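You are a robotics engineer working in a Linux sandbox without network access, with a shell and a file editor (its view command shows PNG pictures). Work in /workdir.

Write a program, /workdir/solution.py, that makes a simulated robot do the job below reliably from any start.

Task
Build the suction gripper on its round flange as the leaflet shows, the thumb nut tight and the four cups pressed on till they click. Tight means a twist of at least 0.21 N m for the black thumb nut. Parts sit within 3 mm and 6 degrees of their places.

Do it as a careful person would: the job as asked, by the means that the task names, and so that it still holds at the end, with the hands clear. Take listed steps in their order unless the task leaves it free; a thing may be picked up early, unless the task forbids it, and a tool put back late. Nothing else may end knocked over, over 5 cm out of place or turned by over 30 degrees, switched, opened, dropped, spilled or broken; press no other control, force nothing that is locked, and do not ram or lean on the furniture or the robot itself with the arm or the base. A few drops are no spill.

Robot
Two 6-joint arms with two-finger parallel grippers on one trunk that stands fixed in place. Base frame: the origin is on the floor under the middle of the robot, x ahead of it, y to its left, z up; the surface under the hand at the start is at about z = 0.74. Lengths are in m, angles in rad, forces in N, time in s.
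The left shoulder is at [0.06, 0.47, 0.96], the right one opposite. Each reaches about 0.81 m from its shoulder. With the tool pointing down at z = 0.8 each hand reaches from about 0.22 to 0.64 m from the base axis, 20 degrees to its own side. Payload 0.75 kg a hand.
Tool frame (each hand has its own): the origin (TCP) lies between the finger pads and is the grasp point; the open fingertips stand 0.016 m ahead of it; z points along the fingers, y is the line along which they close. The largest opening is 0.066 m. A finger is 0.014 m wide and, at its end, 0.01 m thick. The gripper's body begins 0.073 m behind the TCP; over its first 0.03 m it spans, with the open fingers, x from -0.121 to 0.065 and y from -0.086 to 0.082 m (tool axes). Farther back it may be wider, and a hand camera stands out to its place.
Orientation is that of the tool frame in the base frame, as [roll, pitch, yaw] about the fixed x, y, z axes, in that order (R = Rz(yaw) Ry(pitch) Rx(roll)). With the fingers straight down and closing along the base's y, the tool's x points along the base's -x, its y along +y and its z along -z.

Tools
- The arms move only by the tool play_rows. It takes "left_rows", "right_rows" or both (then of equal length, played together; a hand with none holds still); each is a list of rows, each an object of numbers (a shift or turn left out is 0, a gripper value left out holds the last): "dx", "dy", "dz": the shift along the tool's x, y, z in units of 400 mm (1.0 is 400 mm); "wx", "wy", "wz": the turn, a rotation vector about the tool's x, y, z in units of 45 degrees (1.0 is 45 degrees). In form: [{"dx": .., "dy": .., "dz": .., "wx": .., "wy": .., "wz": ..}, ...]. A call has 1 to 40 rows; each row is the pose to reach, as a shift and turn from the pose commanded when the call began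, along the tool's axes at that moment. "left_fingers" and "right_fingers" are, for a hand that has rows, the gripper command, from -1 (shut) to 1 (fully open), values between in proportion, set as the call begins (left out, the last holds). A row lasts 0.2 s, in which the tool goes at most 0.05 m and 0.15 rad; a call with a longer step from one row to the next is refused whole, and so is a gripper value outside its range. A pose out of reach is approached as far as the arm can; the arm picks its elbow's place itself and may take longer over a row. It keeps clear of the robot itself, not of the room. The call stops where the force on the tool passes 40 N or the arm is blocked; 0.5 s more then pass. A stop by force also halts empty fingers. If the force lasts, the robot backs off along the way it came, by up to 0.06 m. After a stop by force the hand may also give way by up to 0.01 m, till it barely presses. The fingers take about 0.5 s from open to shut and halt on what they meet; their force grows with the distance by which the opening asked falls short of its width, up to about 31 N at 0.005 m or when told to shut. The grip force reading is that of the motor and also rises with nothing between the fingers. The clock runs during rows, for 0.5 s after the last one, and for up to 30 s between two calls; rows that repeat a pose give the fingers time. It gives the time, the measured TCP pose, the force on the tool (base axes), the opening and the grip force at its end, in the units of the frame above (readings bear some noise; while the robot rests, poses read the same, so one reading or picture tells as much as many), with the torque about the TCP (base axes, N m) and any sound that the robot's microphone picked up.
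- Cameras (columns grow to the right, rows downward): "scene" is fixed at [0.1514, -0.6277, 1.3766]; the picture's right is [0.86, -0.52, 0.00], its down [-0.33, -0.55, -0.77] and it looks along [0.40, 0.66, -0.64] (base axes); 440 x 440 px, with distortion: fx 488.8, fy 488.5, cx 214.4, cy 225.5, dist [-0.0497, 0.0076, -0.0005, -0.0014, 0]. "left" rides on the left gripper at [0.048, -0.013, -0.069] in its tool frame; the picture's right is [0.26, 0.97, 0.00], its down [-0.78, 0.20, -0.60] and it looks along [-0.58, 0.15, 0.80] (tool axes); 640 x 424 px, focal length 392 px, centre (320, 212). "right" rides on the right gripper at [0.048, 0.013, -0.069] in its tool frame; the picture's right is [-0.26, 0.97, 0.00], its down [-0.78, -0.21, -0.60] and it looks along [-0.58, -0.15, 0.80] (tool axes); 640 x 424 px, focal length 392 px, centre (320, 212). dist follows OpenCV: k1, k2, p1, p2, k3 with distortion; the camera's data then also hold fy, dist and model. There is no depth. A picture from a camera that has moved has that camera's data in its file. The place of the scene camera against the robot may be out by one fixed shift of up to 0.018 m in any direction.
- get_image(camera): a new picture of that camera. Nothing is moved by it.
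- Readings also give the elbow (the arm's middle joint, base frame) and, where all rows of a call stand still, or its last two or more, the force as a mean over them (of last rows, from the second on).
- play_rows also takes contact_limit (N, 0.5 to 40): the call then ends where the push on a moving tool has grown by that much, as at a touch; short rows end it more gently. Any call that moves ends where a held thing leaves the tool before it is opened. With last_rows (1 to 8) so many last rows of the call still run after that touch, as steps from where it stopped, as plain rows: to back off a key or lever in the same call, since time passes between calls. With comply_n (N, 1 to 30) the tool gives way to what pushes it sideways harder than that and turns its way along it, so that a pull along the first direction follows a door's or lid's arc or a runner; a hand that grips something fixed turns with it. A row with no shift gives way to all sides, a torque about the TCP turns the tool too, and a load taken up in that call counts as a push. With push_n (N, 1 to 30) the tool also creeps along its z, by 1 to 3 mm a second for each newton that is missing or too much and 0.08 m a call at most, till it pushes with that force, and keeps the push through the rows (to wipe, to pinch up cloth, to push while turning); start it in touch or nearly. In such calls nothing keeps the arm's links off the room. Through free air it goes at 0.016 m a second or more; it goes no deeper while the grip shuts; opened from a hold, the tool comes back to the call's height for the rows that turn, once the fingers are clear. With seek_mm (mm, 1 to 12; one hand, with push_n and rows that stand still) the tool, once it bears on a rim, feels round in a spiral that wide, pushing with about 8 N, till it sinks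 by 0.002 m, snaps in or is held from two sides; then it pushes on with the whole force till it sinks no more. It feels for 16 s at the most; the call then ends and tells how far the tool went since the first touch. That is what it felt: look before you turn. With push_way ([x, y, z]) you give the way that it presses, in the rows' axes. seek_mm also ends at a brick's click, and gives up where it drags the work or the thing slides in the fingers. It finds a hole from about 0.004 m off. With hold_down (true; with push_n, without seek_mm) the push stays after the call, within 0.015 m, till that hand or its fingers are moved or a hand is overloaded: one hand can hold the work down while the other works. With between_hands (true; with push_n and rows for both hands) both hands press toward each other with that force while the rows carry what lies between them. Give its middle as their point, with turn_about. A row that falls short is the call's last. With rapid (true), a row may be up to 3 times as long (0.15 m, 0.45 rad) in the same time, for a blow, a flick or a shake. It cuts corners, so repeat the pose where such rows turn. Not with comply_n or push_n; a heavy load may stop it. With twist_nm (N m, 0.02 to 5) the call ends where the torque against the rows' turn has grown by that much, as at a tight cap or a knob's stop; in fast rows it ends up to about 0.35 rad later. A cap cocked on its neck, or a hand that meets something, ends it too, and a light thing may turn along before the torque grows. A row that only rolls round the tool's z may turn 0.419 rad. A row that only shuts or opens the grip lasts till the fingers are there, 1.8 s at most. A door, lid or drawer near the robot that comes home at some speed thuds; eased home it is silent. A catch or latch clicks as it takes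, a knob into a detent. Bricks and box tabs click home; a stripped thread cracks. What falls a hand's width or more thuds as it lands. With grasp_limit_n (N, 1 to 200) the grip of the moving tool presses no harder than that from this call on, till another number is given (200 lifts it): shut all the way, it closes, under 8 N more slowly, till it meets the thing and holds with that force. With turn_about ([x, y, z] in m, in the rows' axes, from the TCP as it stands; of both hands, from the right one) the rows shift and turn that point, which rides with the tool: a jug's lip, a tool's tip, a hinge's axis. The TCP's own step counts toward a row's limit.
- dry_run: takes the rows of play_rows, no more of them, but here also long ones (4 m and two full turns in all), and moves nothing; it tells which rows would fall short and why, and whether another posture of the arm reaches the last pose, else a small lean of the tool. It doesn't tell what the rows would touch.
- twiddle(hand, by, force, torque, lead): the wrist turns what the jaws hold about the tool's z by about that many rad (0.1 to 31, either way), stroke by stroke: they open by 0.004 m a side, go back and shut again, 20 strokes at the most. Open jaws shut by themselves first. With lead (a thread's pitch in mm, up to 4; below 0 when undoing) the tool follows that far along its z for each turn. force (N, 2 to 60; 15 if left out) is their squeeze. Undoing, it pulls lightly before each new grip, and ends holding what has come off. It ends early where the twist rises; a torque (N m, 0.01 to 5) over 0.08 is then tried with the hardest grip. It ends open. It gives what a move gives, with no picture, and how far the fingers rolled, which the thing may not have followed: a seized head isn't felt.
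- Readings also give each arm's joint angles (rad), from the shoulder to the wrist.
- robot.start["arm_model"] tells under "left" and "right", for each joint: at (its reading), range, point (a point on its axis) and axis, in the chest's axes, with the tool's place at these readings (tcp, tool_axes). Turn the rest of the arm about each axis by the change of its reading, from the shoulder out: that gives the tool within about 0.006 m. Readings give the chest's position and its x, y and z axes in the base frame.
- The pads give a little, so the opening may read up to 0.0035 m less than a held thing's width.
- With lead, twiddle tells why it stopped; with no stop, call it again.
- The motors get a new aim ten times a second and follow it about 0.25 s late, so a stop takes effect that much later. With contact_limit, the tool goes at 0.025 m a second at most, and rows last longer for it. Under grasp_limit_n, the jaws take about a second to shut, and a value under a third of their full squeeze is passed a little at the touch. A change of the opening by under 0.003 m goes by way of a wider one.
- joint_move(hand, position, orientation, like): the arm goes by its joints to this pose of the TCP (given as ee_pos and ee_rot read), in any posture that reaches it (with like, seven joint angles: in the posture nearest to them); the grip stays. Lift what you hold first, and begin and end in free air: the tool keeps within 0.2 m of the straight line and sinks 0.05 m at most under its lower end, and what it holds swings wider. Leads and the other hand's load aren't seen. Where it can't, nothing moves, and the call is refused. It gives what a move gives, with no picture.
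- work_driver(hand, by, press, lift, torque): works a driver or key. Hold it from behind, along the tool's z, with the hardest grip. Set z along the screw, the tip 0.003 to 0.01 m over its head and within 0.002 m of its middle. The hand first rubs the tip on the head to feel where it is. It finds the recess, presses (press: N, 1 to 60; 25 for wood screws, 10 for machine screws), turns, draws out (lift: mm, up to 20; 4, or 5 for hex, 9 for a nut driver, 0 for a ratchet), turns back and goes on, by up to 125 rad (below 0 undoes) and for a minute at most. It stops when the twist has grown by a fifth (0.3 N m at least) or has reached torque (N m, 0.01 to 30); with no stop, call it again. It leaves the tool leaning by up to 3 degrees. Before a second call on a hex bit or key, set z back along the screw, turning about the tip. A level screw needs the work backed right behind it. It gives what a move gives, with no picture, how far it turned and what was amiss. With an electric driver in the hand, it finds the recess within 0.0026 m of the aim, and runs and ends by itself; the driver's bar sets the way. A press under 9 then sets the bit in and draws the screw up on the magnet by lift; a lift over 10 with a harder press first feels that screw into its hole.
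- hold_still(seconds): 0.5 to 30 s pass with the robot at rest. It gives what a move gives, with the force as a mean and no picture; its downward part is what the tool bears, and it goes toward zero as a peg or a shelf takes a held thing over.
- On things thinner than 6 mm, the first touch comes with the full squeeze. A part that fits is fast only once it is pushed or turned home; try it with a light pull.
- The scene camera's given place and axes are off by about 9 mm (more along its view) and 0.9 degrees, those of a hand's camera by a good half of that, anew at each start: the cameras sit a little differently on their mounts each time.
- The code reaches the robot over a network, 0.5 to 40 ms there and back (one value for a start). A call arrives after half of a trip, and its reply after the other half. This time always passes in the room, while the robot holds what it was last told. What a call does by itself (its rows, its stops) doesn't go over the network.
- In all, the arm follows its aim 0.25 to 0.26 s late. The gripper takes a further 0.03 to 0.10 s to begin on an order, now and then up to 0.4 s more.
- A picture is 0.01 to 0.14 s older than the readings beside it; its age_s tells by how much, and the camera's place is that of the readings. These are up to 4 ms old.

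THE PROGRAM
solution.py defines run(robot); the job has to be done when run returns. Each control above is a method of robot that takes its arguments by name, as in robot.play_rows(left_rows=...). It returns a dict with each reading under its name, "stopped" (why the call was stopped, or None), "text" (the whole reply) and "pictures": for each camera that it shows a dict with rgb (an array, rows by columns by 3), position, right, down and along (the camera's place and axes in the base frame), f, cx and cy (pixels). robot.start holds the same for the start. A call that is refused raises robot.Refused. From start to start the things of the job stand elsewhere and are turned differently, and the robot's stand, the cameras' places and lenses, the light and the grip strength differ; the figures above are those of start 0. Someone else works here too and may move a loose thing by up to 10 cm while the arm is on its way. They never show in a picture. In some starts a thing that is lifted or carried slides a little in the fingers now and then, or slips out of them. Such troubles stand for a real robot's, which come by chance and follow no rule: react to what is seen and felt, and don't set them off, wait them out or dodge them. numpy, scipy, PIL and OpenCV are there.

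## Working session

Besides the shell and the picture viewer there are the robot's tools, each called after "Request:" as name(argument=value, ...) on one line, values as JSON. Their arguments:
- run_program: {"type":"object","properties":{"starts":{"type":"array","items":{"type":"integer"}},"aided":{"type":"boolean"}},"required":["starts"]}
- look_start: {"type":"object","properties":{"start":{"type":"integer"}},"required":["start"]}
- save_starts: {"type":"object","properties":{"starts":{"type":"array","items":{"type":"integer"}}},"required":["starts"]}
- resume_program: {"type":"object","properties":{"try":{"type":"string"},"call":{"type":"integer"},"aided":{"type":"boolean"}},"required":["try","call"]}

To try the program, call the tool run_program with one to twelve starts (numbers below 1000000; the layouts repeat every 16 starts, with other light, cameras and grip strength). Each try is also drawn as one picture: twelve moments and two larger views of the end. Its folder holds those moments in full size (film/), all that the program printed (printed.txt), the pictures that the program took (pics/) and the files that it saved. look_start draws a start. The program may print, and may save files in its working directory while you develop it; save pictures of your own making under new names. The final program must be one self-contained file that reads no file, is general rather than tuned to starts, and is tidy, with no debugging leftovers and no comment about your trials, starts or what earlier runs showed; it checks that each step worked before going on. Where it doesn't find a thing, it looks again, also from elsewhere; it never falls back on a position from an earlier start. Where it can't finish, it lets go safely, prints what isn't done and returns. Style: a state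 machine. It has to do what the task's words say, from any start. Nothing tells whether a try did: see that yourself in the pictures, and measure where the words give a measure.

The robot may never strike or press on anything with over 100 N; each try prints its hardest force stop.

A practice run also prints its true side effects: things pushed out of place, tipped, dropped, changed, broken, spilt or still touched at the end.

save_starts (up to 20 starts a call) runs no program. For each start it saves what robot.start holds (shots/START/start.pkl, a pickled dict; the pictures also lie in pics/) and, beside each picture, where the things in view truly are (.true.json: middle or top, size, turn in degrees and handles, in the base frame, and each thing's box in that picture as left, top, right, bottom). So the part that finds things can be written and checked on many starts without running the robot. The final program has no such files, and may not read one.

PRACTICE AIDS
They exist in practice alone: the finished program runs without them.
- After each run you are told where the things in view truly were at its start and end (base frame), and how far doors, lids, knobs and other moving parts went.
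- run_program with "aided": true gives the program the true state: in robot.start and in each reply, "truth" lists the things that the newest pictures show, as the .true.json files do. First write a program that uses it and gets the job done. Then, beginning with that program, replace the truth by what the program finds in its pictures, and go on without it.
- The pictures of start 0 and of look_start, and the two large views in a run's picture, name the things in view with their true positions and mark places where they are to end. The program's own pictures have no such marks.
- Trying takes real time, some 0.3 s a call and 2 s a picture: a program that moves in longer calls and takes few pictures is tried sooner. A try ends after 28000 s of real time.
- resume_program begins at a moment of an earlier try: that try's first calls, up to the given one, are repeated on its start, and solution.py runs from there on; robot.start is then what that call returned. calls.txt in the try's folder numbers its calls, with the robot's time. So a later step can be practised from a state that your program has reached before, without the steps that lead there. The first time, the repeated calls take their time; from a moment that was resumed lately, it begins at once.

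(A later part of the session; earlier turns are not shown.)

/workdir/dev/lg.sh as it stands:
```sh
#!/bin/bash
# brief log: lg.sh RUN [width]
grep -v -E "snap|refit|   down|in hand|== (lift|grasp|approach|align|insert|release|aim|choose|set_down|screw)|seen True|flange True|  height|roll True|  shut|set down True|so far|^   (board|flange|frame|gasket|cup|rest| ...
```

```bash
cd /workdir; grep -n -E "roll|TIGHT|== (screw|tighten)|shut" runs/023_start56/log.txt | sed -n 1,110p | cut -c1-210
```

```text
27:  shut [ 1.7 -0.4  1.2] F [ 1.7 -2.5  1.1] M [0.36 0.32 0.07] w 39.8 g 21
120:  shut [-0.1 -0.9 -0.7] F [ 0.3 -1.1  0.7] M [ 0.1   0.02 -0.04] w 6.5 g 21
174:  shut [-0.6  0.6  0.1] F [ 1.2  1.3 -0.1] M [-0.04  0.02  0.01] w 6.6 g 21
205:  shut [-0.3 -0.3  0.5] F [0.4 0.6 0.6] M [-0.08 -0.07 -0.01] w 6.8 g 21
273:  shut [-1.7  0.1 -1.2] F [ 3.9 -1.4  0.3] M [0.04 0.08 0.03] w 33.4 g 21
335:  shut [ 0.2  0.  -0.4] F [-0.5  0.4 -0.2] M [-0.05 -0.06 -0.01] w 31.7 g 21
398:  shut [ 0.3 -0.4  0.4] F [-0.8 -0.3  0. ] M [ 0.03 -0.07  0.02] w 23.0 g 21
428:  shut [0.3 0.1 0.7] F [ 1.4 -1.5 -1.5] M [ 0.06  0.03 -0.02] w 22.6 g 21
481:  shut [0.1 1.8 0.8] F [ 0.8 -0.8  0.4] M [0.02 0.03 0.04] w 30.8 g 21
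522:== screw 425 t 643
527:  shut [-0.   0.9  0.5] F [-2.2  2.6 -0.3] M [-0.08 -0.09  0.02] w 30.3 g 21
528:   roll False q5 -1.78 z 823.2 F [ 1.3 -0.7  3.6] M [-0.19 -0.12 -0.06] w 30.3 g 21 stopped in row 10 (left hand): the torque grew by the amount asked; the commanded pose is now the measured one
529:== tighten 436 t 661
535:  shut [-0.3  0.1 -0.5] F [-0.6  1.1 -0.5] M [-0.05  0.12 -0.05] w 30.8 g 21
536:   roll True q5 -2.20 z 822.8 F [ 2.3 -1.8 13.6] M [0.14 0.15 0.04] w 30.8 g 21 
537:   roll True q5 -1.70 z 822.6 F [ 1.9 -0.8 13.5] M [ 0.07 -0.02  0.05] w 30.8 g 21 
538:   roll True q5 -1.21 z 822.4 F [ 2.3 -2.4 17.3] M [0.11 0.08 0.04] w 30.8 g 21 
545:  TIGHT 0.04 7.658853795659979
549:== screw 456 t 698
555:  shut [-1.2 -0.  -1.7] F [-1.2  1.5  0.6] M [0.01 0.14 0.  ] w 31.3 g 21
556:   roll False q5 -1.68 z 821.8 F [ 1.8 -1.5  4.2] M [-0.05  0.07 -0.07] w 31.3 g 21 stopped in row 11 (left hand): the torque grew by the amount asked; the commanded pose is now the measured one
557:== tighten 468 t 718
563:  shut [0.3 0.  0.3] F [ 1.3 -1.8  0.4] M [ 0.06  0.07 -0.02] w 30.9 g 21
564:   roll True q5 -2.20 z 823.9 F [ 0.5 -0.2 13.7] M [0.09 0.11 0.06] w 30.9 g 21 
565:   roll True q5 -1.70 z 823.1 F [ 1.9 -2.1 17.8] M [0.08 0.12 0.05] w 30.9 g 21 
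566:   roll True q5 -1.21 z 822.8 F [ 2.7 -2.3 19.3] M [0.05 0.1  0.03] w 30.9 g 20 
573:  TIGHT 0.03 7.1853530518720845
577:== screw 488 t 755
582:  shut [-0.2  0.4  0.8] F [ 0.   0.4 -0.2] M [-0.04 -0.03  0.02] w 30.9 g 22
583:   roll True q5 -1.36 z 824.2 F [-1.8  2.   2.5] M [-0.16 -0.15  0.04] w 30.9 g 21 
584:   roll True q5 -0.01 z 823.9 F [ 2.2 -0.7  7.6] M [-0.02  0.13  0.06] w 30.9 g 20 
585:   roll True q5 1.34 z 823.5 F [-2.9  1.2  7.7] M [ 0.02 -0.03  0.06] w 30.9 g 21 
586:   roll True q5 2.69 z 823.3 F [-3.8  3.5  7.1] M [-0.02 -0.09  0.  ] w 30.9 g 21 
587:== screw 502 t 783
592:  shut [-0.2  0.6 -0.1] F [ 1.4 -0.4  1.4] M [ 0.16  0.09 -0.05] w 30.7 g 21
593:   roll True q5 -1.36 z 823.2 F [ 1.1 -0.5  6.2] M [0.27 0.2  0.05] w 30.7 g 20 
594:   roll True q5 -0.01 z 822.9 F [-0.9  0.5  5.9] M [ 0.24 -0.02  0.06] w 30.7 g 21 
595:   roll True q5 1.34 z 822.3 F [-5.6  5.8  5.4] M [0.03 0.04 0.03] w 30.7 g 21 
596:   roll True q5 2.69 z 822.0 F [-4.3  3.8  7.7] M [0.1  0.01 0.04] w 30.7 g 21 
597:== screw 517 t 815
603:  shut [-1.2  0.   0.3] F [-2.   3.1  0.3] M [-0.12 -0.08  0.06] w 30.4 g 22
604:   roll False q5 -1.80 z 823.6 F [ 1.1 -1.1  3.1] M [-0.1  -0.03 -0.03] w 30.4 g 21 stopped in row 10 (left hand): the torque grew by the amount asked; the commanded pose is now the measured one
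605:== tighten 530 t 840
610:  shut [-0.8  0.3  0.8] F [-0.1  0.6 -0.6] M [-0.01 -0.19  0.06] w 30.9 g 21
611:   roll True q5 -2.20 z 824.1 F [-2.7  2.2  8.6] M [-0.04 -0.21  0.06] w 30.9 g 21 
612:   roll True q5 -1.70 z 824.0 F [ 0.   0.4 13. ] M [-0.09 -0.16 -0.03] w 30.9 g 21 
613:   roll True q5 -1.21 z 823.7 F [ 3.5 -3.3 16.6] M [ 0.06 -0.01  0.05] w 30.9 g 21 
620:  TIGHT 0.05 4.054560516153742
624:== screw 549 t 876
629:  shut [-1.1 -0.4 -2. ] F [ 1.1 -0.9  0.7] M [ 0.14  0.06 -0.02] w 30.9 g 21
630:   roll False q5 -1.35 z 821.5 F [ 2.  -1.6  3.2] M [ 0.01  0.06 -0.04] w 30.9 g 21 stopped in row 12 (left hand): the torque grew by the amount asked; the commanded pose is now the measured one
631:== tighten 560 t 896
636:  shut [-0.5  0.3  0.5] F [-1.1  0.5  0.2] M [-0.05 -0.21  0.  ] w 30.2 g 21
637:   roll True q5 -2.21 z 823.9 F [ 0.8 -0.4  8.7] M [-0.12  0.21  0.04] w 30.2 g 21 
638:   roll True q5 -1.71 z 823.7 F [-2.2  1.9 12.2] M [-0.21 -0.22  0.03] w 30.2 g 22 
639:   roll True q5 -1.22 z 823.5 F [ 0.1 -1.2 16.5] M [-0.11 -0.12  0.05] w 30.2 g 21 
646:  TIGHT 0.05 3.3854983092787734
650:== screw 579 t 933
655:  shut [-0.1  0.6  0. ] F [-1.9  0.4  0.5] M [-0.06 -0.19  0.05] w 30.3 g 21
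656:   roll True q5 -1.35 z 823.5 F [-0.8  2.7  0.3] M [-0.37 -0.28  0.03] w 30.3 g 21 
657:   roll True q5 -0.01 z 823.2 F [-0.6  0.5  3.4] M [-0.16 -0.01  0.04] w 30.3 g 20 
658:   roll True q5 1.35 z 822.6 F [-2.   1.1  6.1] M [-0.02 -0.04  0.04] w 30.3 g 21 
659:   roll True q5 2.70 z 822.6 F [ 1.7 -1.2 10.6] M [0.08 0.13 0.03] w 30.2 g 21 
660:== screw 593 t 961
665:  shut [-2.5  0.1 -1.5] F [-3.6  2.5  0.1] M [-0.13 -0.11 -0.01] w 30.7 g 21
666:   roll True q5 -1.35 z 822.1 F [ 0.3 -0.1  3.4] M [ 0.03 -0.03  0.03] w 30.7 g 21 
667:   roll True q5 -0.01 z 821.7 F [-0.9 -0.4  3.3] M [ 0.14 -0.09  0.05] w 30.7 g 21 
668:   roll True q5 1.34 z 821.4 F [-0.8  0.   7.1] M [ 0.16 -0.01  0.03] w 30.7 g 21 
669:   roll False q5 1.67 z 821.5 F [0.2 0.1 0.9] M [-0.15 -0.11 -0.04] w 30.6 g 21 stopped in row 4 (left hand): the torque grew by the amount asked; the commanded pose is now the measured one
670:== tighten 609 t 992
676:  shut [-0.1  0.1 -0.7] F [-0.7  0.5  0.5] M [-0.07 -0.24 -0.02] w 30.9 g 22
677:   roll True q5 -2.21 z 822.7 F [ 0.6 -0.1 12.6] M [0.14 0.08 0.05] w 30.9 g 21 
678:   roll True q5 -1.71 z 822.5 F [-2.3  2.1 12. ] M [ 0.01 -0.14  0.04] w 30.9 g 21 
679:   roll True q5 -1.22 z 822.2 F [ 0.8 -1.  18.9] M [0.05 0.09 0.06] w 30.9 g 20 
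686:  TIGHT 0.06 1.665578850093084
690:== screw 630 t 1035
695:  shut [-1.2  0.3 -1. ] F [-2.7  2.4  0.5] M [-0.14 -0.11  0.  ] w 31.0 g 21
696:   roll True q5 -1.34 z 822.4 F [ 2.2 -1.4 10.1] M [0.22 0.16 0.08] w 31.0 g 21 
697:   roll True q5 0.00 z 822.0 F [-2.   0.9  2.3] M [-0.05 -0.1   0.06] w 31.0 g 21 
698:   roll True q5 1.35 z 821.5 F [-2.2  1.6  8.2] M [ 0.02 -0.05  0.06] w 31.0 g 21 
699:   roll True q5 2.71 z 821.2 F [-4.   3.6  3.4] M [ 0.05 -0.19  0.06] w 31.0 g 21 
700:== screw 644 t 1065
705:  shut [ 1.5 -0.6  2.3] F [-3.2  2.3  0.7] M [-0.11 -0.17 -0.01] w 30.8 g 21
706:   roll True q5 -1.37 z 825.6 F [-0.5  1.   6.8] M [0.07 0.07 0.25] w 30.8 g 21 
707:== tighten 657 t 1089
713:== screw 666 t 1110
718:  shut [ 0.8 -0.6  1.3] F [ 1.1 -0.5  1.6] M [ 0.09  0.23 -0.05] w 30.4 g 21
719:   roll True q5 -1.36 z 824.2 F [-1.2  0.8  4.4] M [ 0.03 -0.12  0.21] w 30.5 g 21 
720:== tighten 677 t 1136
726:== screw 686 t 1157
731:  shut [-1.   0.5 -0.4] F [ 1.3 -1.8 -0.5] M [ 0.11  0.13 -0.05] w 30.9 g 21
732:   roll False q5 -1.82 z 822.8 F [ 2.7 -1.9  3.8] M [ 0.09  0.14 -0.22] w 30.9 g 21 stopped in row 10 (left hand): the torque grew by the amount asked; the commanded pose is now the measured one
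733:== tighten 697 t 1181
739:== screw 706 t 1202
744:  shut [ 0.5 -0.5 -1.3] F [ 2.8 -2.3  0.8] M [ 0.25 -0.05 -0.01] w 30.7 g 21
745:   roll False q5 -1.36 z 822.0 F [ 1.  -0.6  1.4] M [-0.04 -0.06  0.  ] w 30.5 g 20 stopped in row 12 (left hand): the torque grew by the amount asked; the commanded pose is now the measured one
746:== tighten 717 t 1226
752:== screw 726 t 1248
757:  shut [ 1.  -0.   1.4] F [-1.3  1.  -0.2] M [-0.04 -0.2   0.03] w 31.3 g 21
758:   roll True q5 -1.38 z 824.3 F [ 1.2 -0.8  6.6] M [-0.04  0.07  0.27] w 31.3 g 21 
759:== tighten 737 t 1274
765:== screw 746 t 1295
770:  shut [-0.7  0.4  0.6] F [-3.1  2.8 -0.2] M [-0.12 -0.12  0.  ] w 30.5 g 21
771:   roll True q5 -1.38 z 823.7 F [-0.2  1.1  3.9] M [-0.24 -0.16  0.19] w 30.4 g 21 
772:== tighten 757 t 1320
778:== screw 766 t 1342
783:  shut [-0.2  0.   1.8] F [-0.9 -0.3  0.7] M [-0.07  0.08  0.03] w 30.9 g 21
784:   roll True q5 -1.37 z 823.7 F [-2.1  1.2  4.9] M [-0.14 -0.09  0.23] w 30.7 g 21 
785:== tighten 777 t 1365
791:== screw 786 t 1387
```

```bash
cd /workdir; sed -n 700,745p runs/023_start56/log.txt | cut -c1-200; grep -A1 -E "^# (64[4-9]|65[0-9]|66[0-9]) " runs/023_start56/replies.txt | cut -c1-330
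```

```text
== screw 644 t 1065
  flange True [-0.133  0.17   0.108 -0.02 ] sup 0.66
    down 10 [-0.5  0.2 -0.5] fz 2.3
    down 3 [-2.   1.  -1.2] fz 1.0
    down 0 [ 0.1 -0.2 -0. ] fz 0.8
  shut [ 1.5 -0.6  2.3] F [-3.2  2.3  0.7] M [-0.11 -0.17 -0.01] w 30.8 g 21
   roll True q5 -1.37 z 825.6 F [-0.5  1.   6.8] M [0.07 0.07 0.25] w 30.8 g 21 
== tighten 657 t 1089
  flange False [0. 0. 0. 0.] sup 0.07
  work [ 1.679  0.205 -0.337  2.493] sup 0.70
     [snap 89]
     [snap 90]
     [snap 91]
== screw 666 t 1110
  flange True [ 0.46  -0.309 -0.092 -0.002] sup 0.66
    down 10 [-0.6 -0.3 -0.1] fz 1.1
    down 3 [1.  0.3 0.8] fz 1.4
    down 0 [ 0.7 -0.4  0.9] fz 1.3
  shut [ 0.8 -0.6  1.3] F [ 1.1 -0.5  1.6] M [ 0.09  0.23 -0.05] w 30.4 g 21
   roll True q5 -1.36 z 824.2 F [-1.2  0.8  4.4] M [ 0.03 -0.12  0.21] w 30.5 g 21 
== tighten 677 t 1136
  flange False [0. 0. 0. 0.] sup 0.03
  work [ 2.088 -1.398  0.118 -1.172] sup 0.72
     [snap 92]
     [snap 93]
     [snap 94]
== screw 686 t 1157
  flange True [ 0.084  0.263  0.039 -0.004] sup 0.66
    down 10 [0.4 0.2 1.3] fz 1.9
    down 3 [0.4 0.5 0.3] fz 1.3
    down 0 [-0.9  0.1 -1. ] fz 2.1
  shut [-1.   0.5 -0.4] F [ 1.3 -1.8 -0.5] M [ 0.11  0.13 -0.05] w 30.9 g 21
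   roll False q5 -1.82 z 822.8 F [ 2.7 -1.9  3.8] M [ 0.09  0.14 -0.22] w 30.9 g 21 stopped in row 10 (left hand): the torque grew by the amount asked; the commanded pose is now the measured one
== tighten 697 t 1181
  flange False [0. 0. 0. 0.] sup 0.14
  work [1.549 0.321 0.04  2.313] sup 0.73
     [snap 95]
     [snap 96]
     [snap 97]
== screw 706 t 1202
  flange True [-0.127  0.185  0.027 -0.005] sup 0.71
    down 10 [ 0.4 -0.7  0.8] fz 1.8
    down 3 [ 0.2 -0.7 -0.1] fz 1.9
    down 0 [-0.2  0.3 -1.5] fz 1.0
  shut [ 0.5 -0.5 -1.3] F [ 2.8 -2.3  0.8] M [ 0.25 -0.05 -0.01] w 30.7 g 21
   roll False q5 -1.36 z 822.0 F [ 1.  -0.6  1.4] M [-0.04 -0.06  0.  ] w 30.5 g 20 stopped in row 12 (left hand): the torque grew by the amount asked; the commanded pose is now the measured one
# 644 play_rows {'left_rows': 3}
   t: 1065.1 | left_ft_force: [1.7, 0.0, -1.9] | left_gripper_width: 0.0481 | right_ft_force: [0.0, 0.3, -0.2] | right_gripper_width: 0.0298
# 645 play_rows {'left_rows': 22, 'left_fingers': 0.4424242424242424}
   t: 1070.0 | left_ft_force: [1.0, -0.4, 0.3] | left_gripper_width: 0.0481 | right_ft_force: [-0.3, 0.5, -0.2] | right_gripper_width: 0.0298
# 646 play_rows {'left_rows': 20, 'left_fingers': 0.4424242424242424}
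   t: 1074.5 | left_ft_force: [0.7, -0.4, -1.1] | left_gripper_width: 0.0481 | right_ft_force: [0.2, 0.7, 0.4] | right_gripper_width: 0.0298
# 647 play_rows {'left_rows': 6, 'left_fingers': 0.4424242424242424}
   t: 1076.3 | left_ft_force: [1.2, -0.1, 1.7] | left_gripper_width: 0.0481 | right_ft_force: [-0.8, 0.5, -0.6] | right_gripper_width: 0.0298
# 648 get_image {'camera': 'left'}
# 649 play_rows {'left_rows': 4}
   t: 1078.1 | left_ft_force: [0.5, -0.6, 2.3] | left_gripper_width: 0.0481 | right_ft_force: [0.0, -0.1, 0.4] | right_gripper_width: 0.0298
# 650 play_rows {'left_rows': 2}
   t: 1079.0 | left_ft_force: [-2.2, 3.0, 1.0] | left_gripper_width: 0.0481 | right_ft_force: [-0.5, -0.3, 0.6] | right_gripper_width: 0.0298
# 651 play_rows {'left_rows': 2}
   t: 1080.0 | left_ft_force: [-4.2, 3.3, 0.8] | left_gripper_width: 0.0481 | right_ft_force: [-0.7, -0.5, 0.0] | right_gripper_width: 0.0298
# 652 play_rows {'left_rows': 2}
   t: 1080.9 | left_ft_force: [-1.5, 1.5, 0.0] | left_gripper_width: 0.0481 | right_ft_force: [0.6, 0.6, 0.1] | right_gripper_width: 0.0298
# 653 play_rows {'left_rows': 5, 'left_fingers': -1.0}
   t: 1082.4 | left_ft_force: [-3.2, 2.3, 0.7] | left_gripper_width: 0.0308 | right_ft_force: [0.2, 0.6, -0.2] | right_gripper_width: 0.0298
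# 654 play_rows {'left_rows': 12, 'twist_nm': 0.17}
   t: 1085.4 | left_ft_force: [-0.5, 1.0, 6.8] | left_gripper_width: 0.0308 | right_ft_force: [0.3, -0.1, 0.1] | right_gripper_width: 0.0298
# 655 play_rows {'left_rows': 2}
   t: 1086.3 | left_ft_force: [-2.7, 1.2, -0.4] | left_gripper_width: 0.0308 | right_ft_force: [0.2, 0.0, 0.1] | right_gripper_width: 0.0298
# 656 play_rows {'left_rows': 5, 'left_fingers': 0.4424242424242424}
   t: 1087.8 | left_ft_force: [1.4, -1.8, 0.2] | left_gripper_width: 0.048 | right_ft_force: [0.0, 1.0, 1.0] | right_gripper_width: 0.0298
# 657 play_rows {'left_rows': 3}
   t: 1088.9 | left_ft_force: [0.7, -0.1, -2.8] | left_gripper_width: 0.048 | right_ft_force: [-0.5, -0.4, 0.1] | right_gripper_width: 0.0298
# 658 play_rows {'left_rows': 17, 'left_fingers': 0.4424242424242424}
   t: 1092.9 | left_ft_force: [-0.7, -0.1, 1.6] | left_gripper_width: 0.048 | right_ft_force: [-0.3, -0.7, -1.0] | right_gripper_width: 0.0298
# 659 get_image {'camera': 'left'}
# 660 play_rows {'left_rows': 26, 'left_fingers': 1.0}
   t: 1099.0 | left_ft_force: [-4.6, 3.4, -1.1] | left_gripper_width: 0.0659 | right_ft_force: [-0.3, 0.8, -0.1] | right_gripper_width: 0.0298
# 661 play_rows {'left_rows': 14, 'left_fingers': 1.0}
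   t: 1102.3 | left_ft_force: [0.0, -0.7, 0.8] | left_gripper_width: 0.0659 | right_ft_force: [0.1, -0.3, -0.4] | right_gripper_width: 0.0298
# 662 get_image {'camera': 'left'}
# 663 play_rows {'left_rows': 16, 'left_fingers': 1.0}
   t: 1106.1 | left_ft_force: [-1.5, 2.3, 0.9] | left_gripper_width: 0.0659 | right_ft_force: [-0.6, 0.2, -0.5] | right_gripper_width: 0.0298
# 664 get_image {'camera': 'left'}
# 665 play_rows {'left_rows': 18, 'left_fingers': 1.0}
   t: 1110.3 | left_ft_force: [1.3, -0.7, 1.3] | left_gripper_width: 0.0659 | right_ft_force: [-0.8, 0.3, -0.4] | right_gripper_width: 0.0298
# 666 get_image {'camera': 'left'}
# 667 play_rows {'left_rows': 18, 'left_fingers': 0.4424242424242424}
   t: 1122.3 | left_ft_force: [0.5, 0.2, 1.2] | left_gripper_width: 0.0479 | right_ft_force: [0.1, -0.7, -0.2] | right_gripper_width: 0.0298
# 668 get_image {'camera': 'left'}
# 669 play_rows {'left_rows': 4}
   t: 1124.2 | left_ft_force: [-0.6, 0.4, 1.1] | left_gripper_width: 0.0479 | right_ft_force: [-0.1, -0.4, -0.1] | right_gripper_width: 0.0298
```

```bash
cd /workdir; for r in 58 53; do echo ==== $r; grep -n -E "roll|TIGHT|== (screw|tighten)" runs/023_start$r/log.txt | sed -n 1,75p | sed -E 's/stopped in row [0-9]+ \((left|right) hand\): //; s/; the commanded.*//' | cut -c1-150; done
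```

```text
==== 58
421:== screw 339 t 550
427:   roll True q5 -1.36 z 822.8 F [-1.1  0.9  2.9] M [-0.03 -0.08  0.04] w 30.8 g 33 
428:   roll True q5 -0.01 z 822.5 F [-1.2  0.5  4. ] M [-0.05  0.01  0.05] w 30.8 g 33 
429:   roll True q5 1.34 z 822.1 F [-2.1  1.7  7.1] M [-0.03  0.02  0.04] w 30.8 g 33 
430:   roll False q5 2.04 z 822.1 F [-1.6  1.2  0.6] M [-0.29 -0.17 -0.04] w 30.8 g 33 the torque grew by the amount asked
431:== tighten 353 t 580
437:   roll True q5 -2.20 z 824.2 F [0.5 0.1 8. ] M [-0.01  0.06  0.02] w 30.7 g 33 
438:   roll True q5 -1.70 z 824.2 F [-0.8  0.  11.6] M [-0.01 -0.11  0.01] w 30.7 g 32 
439:   roll True q5 -1.20 z 823.9 F [-0.8  0.  14.6] M [-0.15 -0.22 -0.01] w 30.7 g 34 
446:  TIGHT 0 6.817172607594898
450:== screw 373 t 622
456:   roll True q5 -1.36 z 823.1 F [ 0.5 -0.4  5.7] M [0.07 0.21 0.06] w 30.5 g 33 
457:   roll True q5 -0.02 z 822.8 F [-1.7  0.9  4.7] M [-0.26  0.1   0.02] w 30.5 g 33 
458:   roll True q5 1.33 z 822.4 F [-1.2  1.4  7.5] M [0.11 0.15 0.06] w 30.5 g 33 
459:   roll True q5 2.67 z 822.2 F [-2.7  3.   5.8] M [-0.28  0.12  0.06] w 30.5 g 33 
460:== screw 387 t 650
466:   roll True q5 -1.36 z 822.2 F [ 0.1 -1.   4.4] M [-0.11  0.03  0.03] w 30.7 g 33 
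467:   roll True q5 -0.02 z 821.9 F [ 0.7 -0.6  6.5] M [-0.17  0.14  0.03] w 30.7 g 33 
468:   roll True q5 1.33 z 821.5 F [-1.7 -0.1  8.2] M [-0.01  0.14  0.04] w 30.7 g 33 
469:   roll True q5 2.67 z 821.3 F [-1.8  1.9  6.8] M [-0.3  -0.01  0.04] w 30.7 g 33 
470:== screw 402 t 684
476:   roll False q5 -1.46 z 823.4 F [-0.7  0.7 -0.1] M [-0.12 -0.14 -0.02] w 30.4 g 33 the torque grew by the amount asked
477:== tighten 414 t 709
483:   roll True q5 -2.20 z 822.2 F [ 0.6 -1.5  8. ] M [-0.01  0.12  0.04] w 30.3 g 33 
484:   roll True q5 -1.70 z 822.0 F [ 0.6 -0.4 12.3] M [ 0.   -0.09 -0.01] w 30.3 g 33 
485:   roll True q5 -1.20 z 821.8 F [ 0.3 -0.4 16.2] M [ 0.01 -0.04  0.01] w 30.3 g 33 
492:  TIGHT 0.01 3.3943632561540653
496:== screw 433 t 745
502:   roll False q5 -1.53 z 822.8 F [-0.6  1.3  1.8] M [-0.24 -0.05  0.01] w 30.1 g 33 the torque grew by the amount asked
503:== tighten 444 t 766
509:   roll True q5 -2.21 z 824.0 F [ 0.9 -0.9  9.9] M [-0.05 -0.13  0.03] w 30.3 g 33 
510:   roll True q5 -1.70 z 823.7 F [ 1.7 -1.3 12.3] M [-0.06 -0.1   0.02] w 30.1 g 33 
511:   roll True q5 -1.20 z 823.4 F [ 1.4 -3.6 15.2] M [-0.15 -0.19  0.03] w 30.1 g 34 
518:  TIGHT 0.03 3.020576358401968
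522:== screw 463 t 804
528:   roll False q5 -1.38 z 823.5 F [-1.3  1.3  0.5] M [-0.24 -0.17 -0.03] w 29.9 g 33 the torque grew by the amount asked
529:== tighten 474 t 824
535:   roll True q5 -2.20 z 824.5 F [1.4 0.3 8.2] M [0.02 0.01 0.06] w 31.1 g 34 
536:   roll True q5 -1.71 z 824.3 F [ 1.7 -0.4 12.3] M [ 0.08 -0.01  0.04] w 31.1 g 33 
537:   roll True q5 -1.21 z 824.2 F [ 0.8 -2.3 14.8] M [ 0.07  0.09 -0.02] w 31.1 g 33 
544:  TIGHT 0 2.2019315544516758
548:== screw 493 t 860
554:   roll True q5 -1.37 z 822.4 F [ 1.  -1.   7.4] M [-0.11  0.04  0.02] w 30.6 g 33 
555:   roll True q5 -0.03 z 822.3 F [-0.9  0.5  3.8] M [-0.31  0.1   0.03] w 30.6 g 33 
556:   roll True q5 1.32 z 821.8 F [-2.3  2.   6.9] M [-0.1  -0.12  0.06] w 30.6 g 33 
557:   roll True q5 2.68 z 821.6 F [-1.9  2.9  6.3] M [-0.21  0.03  0.02] w 30.6 g 34 
558:== screw 507 t 889
564:   roll False q5 -2.08 z 823.8 F [-1.   0.6  0.5] M [-0.04 -0.11  0.  ] w 30.7 g 33 the torque grew by the amount asked
565:== tighten 519 t 913
571:   roll True q5 -2.21 z 822.0 F [ 0.3 -0.9  7. ] M [-0.02 -0.27  0.03] w 30.4 g 33 
572:   roll True q5 -1.71 z 821.7 F [ 2.8 -1.  12.7] M [ 0.   -0.11  0.  ] w 30.4 g 33 
573:   roll True q5 -1.20 z 821.7 F [ 1.5 -1.7 16.8] M [-0.05 -0.12  0.02] w 30.4 g 33 
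580:  TIGHT 0.02 1.2687818146779364
584:== screw 538 t 950
590:   roll True q5 -1.35 z 821.3 F [-0.6  1.6  0.9] M [-0.03 -0.19  0.02] w 30.7 g 33 
591:   roll True q5 -0.00 z 821.1 F [-2.9  1.6  0.3] M [ 0.06 -0.35  0.02] w 30.9 g 33 
592:   roll True q5 1.34 z 821.0 F [-2.7  3.4  3.6] M [-0.19 -0.21  0.04] w 30.9 g 33 
593:   roll True q5 2.69 z 820.4 F [-1.5  2.7 -0.1] M [ 0.03 -0.25  0.11] w 30.9 g 33 
594:== screw 552 t 978
600:   roll False q5 -2.04 z 823.8 F [-1.9  0.3 -0.3] M [-0.02 -0.02 -0.15] w 30.2 g 33 the torque grew by the amount asked
601:== tighten 565 t 1002
607:== screw 574 t 1022
613:   roll True q5 -1.37 z 823.3 F [-0.1  0.8  5.8] M [-0.18 -0.24  0.24] w 30.0 g 34 
614:== tighten 585 t 1048
620:== screw 594 t 1069
626:   roll True q5 -1.36 z 822.9 F [-0.1 -0.2  6.1] M [ 0.13 -0.01  0.23] w 31.0 g 33 
627:== tighten 605 t 1094
633:== screw 614 t 1115
639:   roll False q5 -1.92 z 823.6 F [0.2 0.1 0.7] M [ 0.    0.   -0.14] w 30.1 g 33 the torque grew by the amount asked
640:== tighten 625 t 1138
646:== screw 634 t 1159
652:   roll True q5 -1.37 z 822.9 F [-0.6  0.5  6.7] M [-0.06 -0.02  0.29] w 30.6 g 33 
653:== tighten 645 t 1184
659:== screw 654 t 1205
665:   roll True q5 -1.36 z 824.0 F [-1.2  1.3  5.6] M [0.21 0.17 0.26] w 29.9 g 33 
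==== 53
475:== screw 376 t 586
481:   roll False q5 -1.81 z 822.2 F [-1.1  2.   0.5] M [-0.24 -0.2  -0.03] w 30.0 g 33 the torque grew by the amount asked
482:== tighten 387 t 605
488:   roll True q5 -2.21 z 822.5 F [-0.8  0.4  7.9] M [-0.21 -0.23  0.06] w 30.8 g 33 
489:   roll True q5 -1.72 z 822.3 F [ 4.3 -5.8 16.6] M [ 0.2  -0.01  0.05] w 30.8 g 33 
490:   roll True q5 -1.22 z 822.0 F [ 3.3 -4.2 19.9] M [0.19 0.14 0.  ] w 30.8 g 33 
497:  TIGHT 0.0 7.302372217071479
501:== screw 406 t 641
507:   roll True q5 -1.36 z 823.6 F [-2.3  4.4  3.6] M [-0.29 -0.16  0.04] w 31.0 g 33 
508:   roll True q5 -0.01 z 823.2 F [-0.7  0.2  5.1] M [ 0.04 -0.11  0.06] w 31.0 g 33 
509:   roll True q5 1.35 z 823.0 F [-2.   2.4  8.2] M [-0.02 -0.25  0.  ] w 31.0 g 33 
510:   roll True q5 2.70 z 822.8 F [-4.   5.7  7.9] M [ 0.07 -0.22  0.03] w 31.0 g 33 
511:== screw 420 t 670
517:   roll True q5 -1.35 z 822.9 F [-1.8  1.8  2.3] M [0.03 0.01 0.05] w 30.6 g 34 
518:   roll True q5 -0.00 z 822.9 F [-0.1 -0.1  5. ] M [0.01 0.12 0.05] w 30.8 g 33 
519:   roll True q5 1.35 z 822.6 F [-1.5  1.8  3.4] M [0.04 0.06 0.04] w 30.8 g 33 
520:   roll True q5 2.69 z 822.0 F [-1.1  0.   5.5] M [0.12 0.07 0.04] w 30.8 g 33 
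521:== screw 436 t 704
527:   roll False q5 -1.36 z 822.9 F [0.4 2.7 1.1] M [-0.22 -0.25 -0.01] w 30.2 g 33 the torque grew by the amount asked
528:== tighten 448 t 729
534:   roll True q5 -2.21 z 823.1 F [ 0.9 -2.7 11.8] M [0.07 0.05 0.03] w 30.7 g 33 
535:   roll True q5 -1.70 z 823.0 F [-0.5  0.4 15.3] M [ 0.04 -0.13  0.01] w 30.7 g 33 
536:   roll True q5 -1.20 z 822.6 F [ 0.7 -3.7 19.8] M [ 0.13 -0.06  0.05] w 30.7 g 33 
543:  TIGHT 0.05 4.263334718643023
547:== screw 467 t 765
553:   roll True q5 -1.36 z 823.3 F [1.6 1.1 7.6] M [ 0.03 -0.01  0.05] w 30.9 g 33 
554:   roll True q5 -0.01 z 822.8 F [-2.6  3.1  6.8] M [ 0.04 -0.25  0.01] w 30.9 g 32 
555:   roll True q5 1.33 z 822.5 F [-4.4  5.4  3.5] M [-0.32 -0.22  0.06] w 30.9 g 33 
556:   roll True q5 2.69 z 822.1 F [-0.8  1.3  6.2] M [ 0.12 -0.14  0.07] w 30.9 g 33 
557:== screw 481 t 794
563:   roll True q5 -1.36 z 822.5 F [1.4 0.  6. ] M [-0.02 -0.02  0.06] w 30.6 g 34 
564:   roll True q5 -0.01 z 822.1 F [-0.8  2.6  5. ] M [ 0.   -0.26  0.06] w 30.6 g 33 
565:   roll True q5 1.34 z 821.9 F [-3.4  6.3  6. ] M [-0.17 -0.24  0.04] w 30.6 g 33 
566:   roll True q5 2.69 z 821.7 F [-1.8  5.2  7. ] M [ 0.17 -0.2   0.07] w 30.6 g 33 
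567:== screw 496 t 829
573:   roll False q5 -1.88 z 824.1 F [-0.9  0.8  0.3] M [-0.12 -0.3  -0.03] w 30.2 g 32 the torque grew by the amount asked
574:== tighten 508 t 853
580:   roll True q5 -2.20 z 823.1 F [-0.7  1.4 10.4] M [-0.25 -0.16  0.06] w 30.7 g 33 
581:   roll True q5 -1.70 z 823.0 F [ 1.8 -2.8 18.1] M [ 0.15 -0.08  0.04] w 30.7 g 33 
582:   roll True q5 -1.21 z 822.9 F [-0.6 -2.3 20.4] M [0.13 0.02 0.01] w 30.7 g 33 
589:  TIGHT 0.01 2.2432356862879033
593:== screw 527 t 889
599:   roll False q5 -1.85 z 822.0 F [-0.8  2.1  0.7] M [-0.17 -0.24 -0.09] w 30.7 g 34 the torque grew by the amount asked
600:== tighten 538 t 908
606:   roll True q5 -2.21 z 823.2 F [ 2.1 -0.2  9.8] M [0.06 0.33 0.08] w 30.4 g 32 
607:   roll True q5 -1.71 z 822.9 F [ 0.4 -1.1 13.1] M [ 0.   -0.25  0.05] w 30.4 g 33 
608:   roll True q5 -1.21 z 822.7 F [-0.1  0.3 16.8] M [-0.16 -0.14  0.  ] w 30.4 g 33 
615:  TIGHT 0.0 1.6602729716377098
619:== screw 557 t 944
625:   roll True q5 -1.36 z 823.0 F [-1.3  2.7  3. ] M [-0.39 -0.03  0.04] w 30.1 g 33 
626:   roll True q5 -0.00 z 822.7 F [-0.7  0.6  5.8] M [-0.05  0.24  0.04] w 30.1 g 32 
627:   roll True q5 1.34 z 822.3 F [-2.4  3.8  3.5] M [-0.39 -0.08  0.05] w 30.1 g 33 
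628:   roll True q5 2.69 z 821.9 F [-1.1  2.9  6. ] M [-0.25  0.21  0.03] w 30.1 g 34 
629:== screw 571 t 972
635:   roll True q5 -1.36 z 822.4 F [-1.4  2.9  4.7] M [ 0.1  -0.05  0.17] w 30.5 g 33 
636:== tighten 583 t 997
642:   roll True q5 -2.22 z 824.2 F [-1.5  2.8  7.4] M [-0.23 -0.22  0.27] w 30.4 g 33 
643:   roll True q5 -1.75 z 822.6 F [ 0.7 -1.5 15.2] M [ 0.12 -0.02  0.32] w 31.2 g 33 
650:  TIGHT 0.32 0.8487005616257193
```

```bash
cd /workdir; dev/lg.sh 023_start48 170 | tail -75
```

```text
 drag [-22.60 19.72 0. ] 564.86
 heave [ 1. -4. 7. -3. -9. -0.] z 774 lev 557
 heave [ 1. 0. -0. -4. -2. -0.] z 774 lev 550
 heave [ 1. 0. 0. -3. -1. 1.] z 774 lev 542
 heave [ 0. 2. -6. 1. 5. -3.] z 774 lev 536
 heave [ 1. 4. 4. -2. -2. 8.] z 778 lev 535
 heave [ 0. -1. 2. 6. 3. -7.] z 787 lev 535
 heave [ 0. 3. -2. 5. 5. -6.] z 793 lev 536
 heave [ 0. -4. 7. -5. -6. 4.] z 807 lev 535
 heave [ 0. -2. 5. -2. -2. 1.] z 819 lev 535
 heave [ 0. -1. 1. 3. -1. -1.] z 833 lev 535
 heave [-0. 0. -0. 3. -2. -3.] z 856 lev 536
 heave [-1. -4. 5. -2. -5. -3.] z 881 lev 535
 heave [ -1. -1. -11. -1. 12. 3.] z 884 lev 536
 heave [ 1. 6. -4. 2. 5. -1.] z 878 lev 528
 heave [ 0. 2. 0. -2. -0. -3.] z 879 lev 520
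 heave [-1. -1. 3. 3. -7. -0.] z 880 lev 512
 heave [ 4. -1. 5. -5. -5. 8.] z 880 lev 504
 heave [-1. 3. -5. 1. 3. -4.] z 880 lev 497
 heave [ 1. 0. -0. -4. 0. 1.] z 880 lev 489
 heave [ 0. -1. 3. 1. -1. 2.] z 879 lev 488
 heave [ -0. -10. -1. 6. 1. -6.] z 863 lev 489
 heave [-0. -2. -2. -5. 2. 6.] z 837 lev 489
 heave [-1. -0. -0. -1. 1. -0.] z 814 lev 489
 heave [ -2. 0. -5. 6. 4. -10.] z 809 lev 488
 heave [ 0. -3. 6. -4. -7. 6.] z 804 lev 486
 heave [-1. -0. -4. 5. -4. -9.] z 800 lev 488
 heave [ 0. 1. 7. -5. -1. 9.] z 793 lev 486
 heave [-1. -1. -4. -2. 3. 1.] z 792 lev 488
 heave [-1. -0. -1. 0. 4. 3.] z 785 lev 487
 heave [-1. 1. -1. 4. 2. -4.] z 781 lev 487
 heave [-1. -2. 1. 6. 2. -7.] z 778 lev 487
 errand l pin (368,154) cost 0.1 take 0.1 lean 0 open 16 slant 0 -> seat
== hover 95 t 174
 step 0 [ 0.8 -0.2 15.4] F [-0.3 1.2 1.7] w7.0 
 step 0 [-0.7 0. 12. ] F [-2.8 3.4 0.4] w7.0 
 step 0 [ 0.7 0.2 10.9] F [-1.1 1.8 1.7] w7.0 
 step 0 [-0.2 -0.2 8.6] F [-0.1 -0.2 0.9] w7.0 
 step 0 [-0.2 -0.1 5.8] F [-1.3 0.8 0.3] w7.0 
 step 0 [ 0.4 -0.1 3.2] F [-1.7 1.2 0.2] w7.0 
 step 0 [ 0.4 -0.2 1.1] F [-0.7 0.8 1.3] w7.0 
== judge 109 t 187
 off [ 0.1 -0.1 1.1]
 work [ 0.06 -0.22 0.03 -0.00] sup 0.82
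 CHECK [('pin', np.float64(0.5))]
 errand r pin (424,-285) cost 3.5 take 0.2 lean 7 open 16 slant 7 -> (([325., 20.]), 0)
 errand l pin (324,20) cost 0.5 take 0.3 lean 7 open 16 slant 7 -> seat
== hover 164 t 282
 step 0 [-0.2 -0.4 12.3] F [-2.7 2.4 1.3] w6.9 
 step 0 [-0.4 0.1 9.6] F [-2.2 1.9 1.1] w6.9 
 step 0 [0.6 0.4 8.5] F [-0.8 1. 1.3] w6.9 
 step 0 [-0.2 -0.3 6. ] F [-2.4 2. 2.6] w6.9 
 step 0 [-0.1 -0.1 3.3] F [-0.2 0.8 2.3] w6.9 
 step 0 [-0.1 -0.2 0.9] F [-2.5 1.2 1.9] w6.9 
== judge 175 t 293
 off [-0.2 -0.6 0.2]
 work [-0.08 0.10 -0.11 -0.00] sup 0.77
 CHECK [('pin', np.float64(-0.2))]
 errand l gasket (281,-43) cost 6.1 take 4.9 lean 22 open 16 slant 22 -> seat
 flange False [0. 0. 0. 0.] sup 0.24
 work [ 0.17 -0.08 -0.00 0.00] sup 0.81
 flange False [0. 0. 0. 0.] sup 0.23
 work [ 0.16 -0.02 0.00 0.00] sup 0.83
 flange False [0. 0. 0. 0.] sup 0.19
 work [-0.24 -0.31 -0.00 -0.00] sup 0.81
 flange False [0. 0. 0. 0.] sup 0.24
 flight stopped : the held thing left the tool F [ 4.1 -2. 0.7] w0.0
 work [ 0.27 -0.27 0.01 -0.00] sup 0.84
== recover 231 t 402
 slipped F [ 1.2 -1.6 0.5] w0.0
== find 235 t 408
== find 241 t 422
== find 270 t 493
== find 305 t 592
== finish 336 t 672
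```

View /workdir/runs/023_start48/film.png

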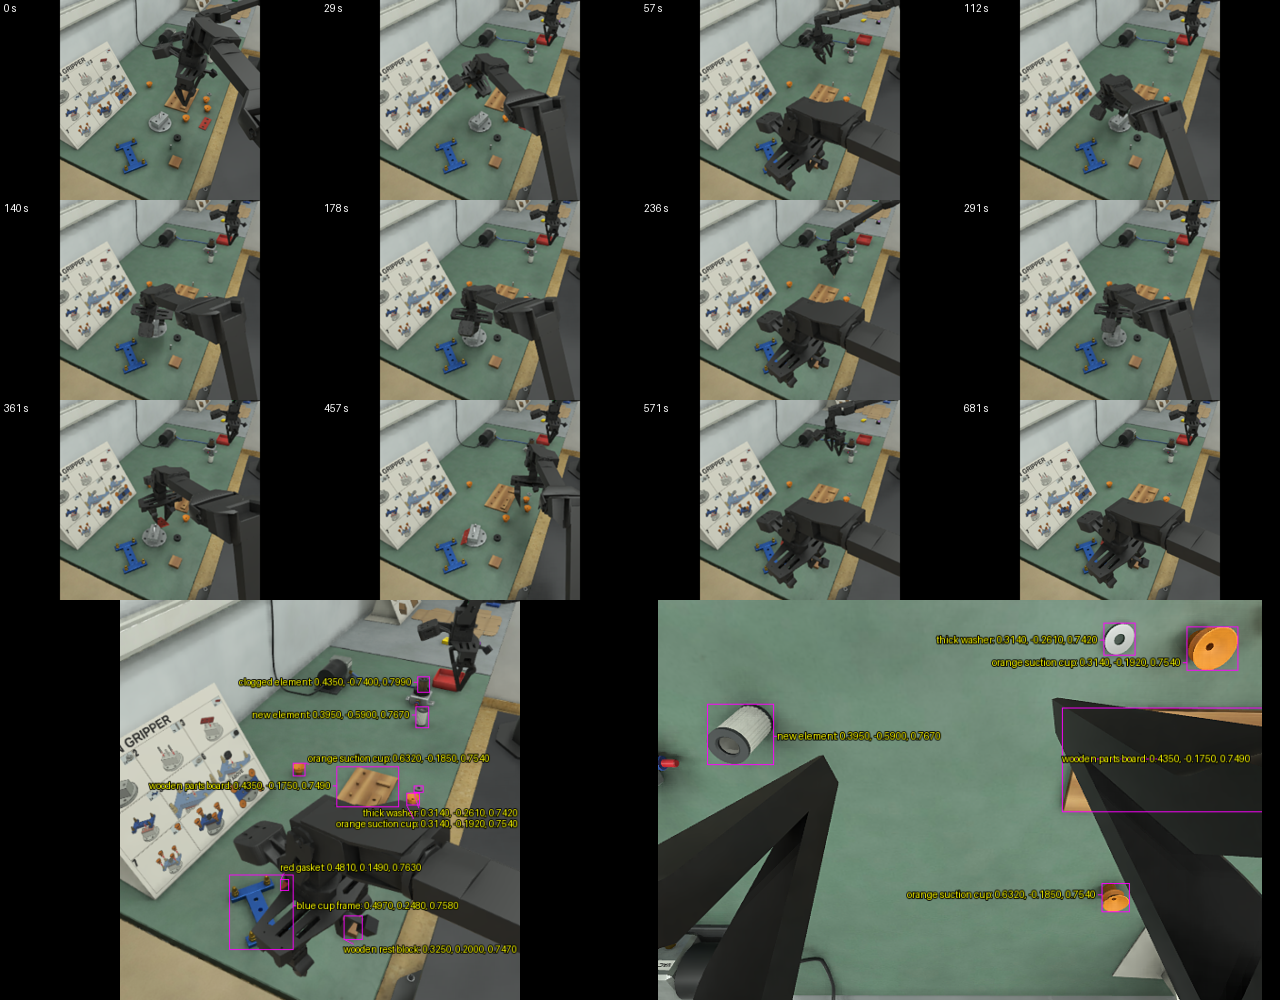

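```bash
cd /workdir; awk '/errand l gasket/{f=1} f' runs/023_start48/log.txt | head -100 | cut -c1-160
```

```text
  errand l gasket (281,-43) cost 6.1 take 4.9 lean 22 open 16 slant 22 -> seat
== approach 187 t 314
  seen True [-0.1  0.6  0.3] sup 0.83
     [snap 28]
  seen True [-0.  -0.1  0.2] sup 0.84
     [snap 29]
== grasp 191 t 323
    down 10 [0.9 0.1 0.3] fz 0.8
    down 3 [ 0.4 -0.3 -0.3] fz 2.5
    down 0 [0.2 0.2 1. ] fz 1.1
  shut [-0.4 -0.1  1.2] F [ 0.4  0.5 -0.7] M [-0.09 -0.07  0.05] w 33.1 g 23
== lift 196 t 329
    refit [0. 0. 0.] 0.75 0.75
  in hand [-0.049 -0.021 -0.281  0.001 -0.007 -0.002] w 33.1
     [snap 30]
== aim 199 t 332
== align 199 t 332
    refit [0. 0. 0.] 0.78 0.78
  in hand [-0.064 -0.022 -0.269  0.002 -0.007 -0.002] w 33.1
     [snap 31]
  flange False [0. 0. 0. 0.] sup 0.24
    refit [0. 0. 1.] 0.74 0.74
  in hand [-0.06  -0.015 -0.23   0.002 -0.008 -0.002] w 33.1
     [snap 32]
    refit [0. 0. 1.] 0.72 0.72
  in hand [-0.067 -0.014 -0.23   0.002 -0.008 -0.002] w 33.1
     [snap 33]
    refit [0. 0. 1.] 0.76 0.76
  in hand [-0.115 -0.005 -0.199 -0.    -0.009 -0.001] w 33.1
     [snap 34]
  work [ 0.178 -0.081 -0.004  0.002] sup 0.81
     [snap 35]
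     [snap 36]
     [snap 37]
== aim 207 t 346
== align 207 t 346
    refit [0. 0. 1.] 0.78 0.78
  in hand [-0.075 -0.022 -0.258  0.002 -0.009 -0.001] w 33.1
     [snap 38]
  flange False [0. 0. 0. 0.] sup 0.23
    refit [0. 0. 1.] 0.74 0.74
  in hand [-0.086 -0.013 -0.203  0.002 -0.01  -0.002] w 33.1
     [snap 39]
    refit [0. 0. 1.] 0.73 0.73
  in hand [-0.085 -0.014 -0.198  0.001 -0.01  -0.001] w 33.1
     [snap 40]
    refit [0. 0. 1.] 0.76 0.76
  in hand [-0.117 -0.008 -0.199  0.    -0.01  -0.001] w 33.1
     [snap 41]
  work [ 0.162 -0.02   0.007  0.002] sup 0.83
     [snap 42]
     [snap 43]
     [snap 44]
== aim 215 t 365
== align 215 t 365
    refit [0. 0. 1.] 0.77 0.77
  in hand [-0.094 -0.021 -0.248  0.002 -0.01  -0.   ] w 33.1
     [snap 45]
  flange False [0. 0. 0. 0.] sup 0.19
    refit [0. 0. 1.] 0.74 0.75
  in hand [-0.096 -0.017 -0.208  0.001 -0.011 -0.001] w 33.1
     [snap 46]
    refit [0. 0. 1.] 0.72 0.72
  in hand [-0.11  -0.015 -0.179  0.001 -0.012 -0.001] w 33.1
     [snap 47]
    refit [0. 0. 1.] 0.76 0.76
  in hand [-0.145 -0.007 -0.18  -0.    -0.012 -0.   ] w 33.1
     [snap 48]
  work [-0.243 -0.315 -0.003 -0.003] sup 0.81
     [snap 49]
     [snap 50]
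     [snap 51]
== aim 223 t 384
== align 223 t 384
    refit [0. 0. 0.] 0.78 0.78
  in hand [-0.108 -0.023 -0.233  0.002 -0.012  0.   ] w 33.1
     [snap 52]
  flange False [0. 0. 0. 0.] sup 0.24
  flight stopped stopped in row 7 (left hand): the held thing left the tool; the commanded pose is now the measured one F [ 4.1 -2.   0.7] M [ 0.07  0.07 -0.06]
    refit [ 4.  0. -1.] -0.02 0.02
  in hand [-0.045 -0.009  0.42  -0.001  0.003 -0.001] w 0.0
     [snap 53]
    refit [0. 0. 9.] 0.02 0.04
  in hand [-0.032  0.012  0.079 -0.002  0.001 -0.001] w 0.0
     [snap 54]
    refit [1. 0. 9.] 0.01 0.04
  in hand [ 0.028  0.003 -0.215  0.     0.009  0.001] w 0.0
     [snap 55]
  work [ 0.279 -0.276  0.011 -0.005] sup 0.84
     [snap 56]
     [snap 57]
     [snap 58]
== recover 231 t 402
  slipped F [ 1.2 -1.6  0.5] M [0.04 0.06 0.02] w 0.0 g 18
== find 235 t 408
     [snap 59]
     [snap 60]
     [snap 61]
== find 241 t 422
     [snap 62]
```

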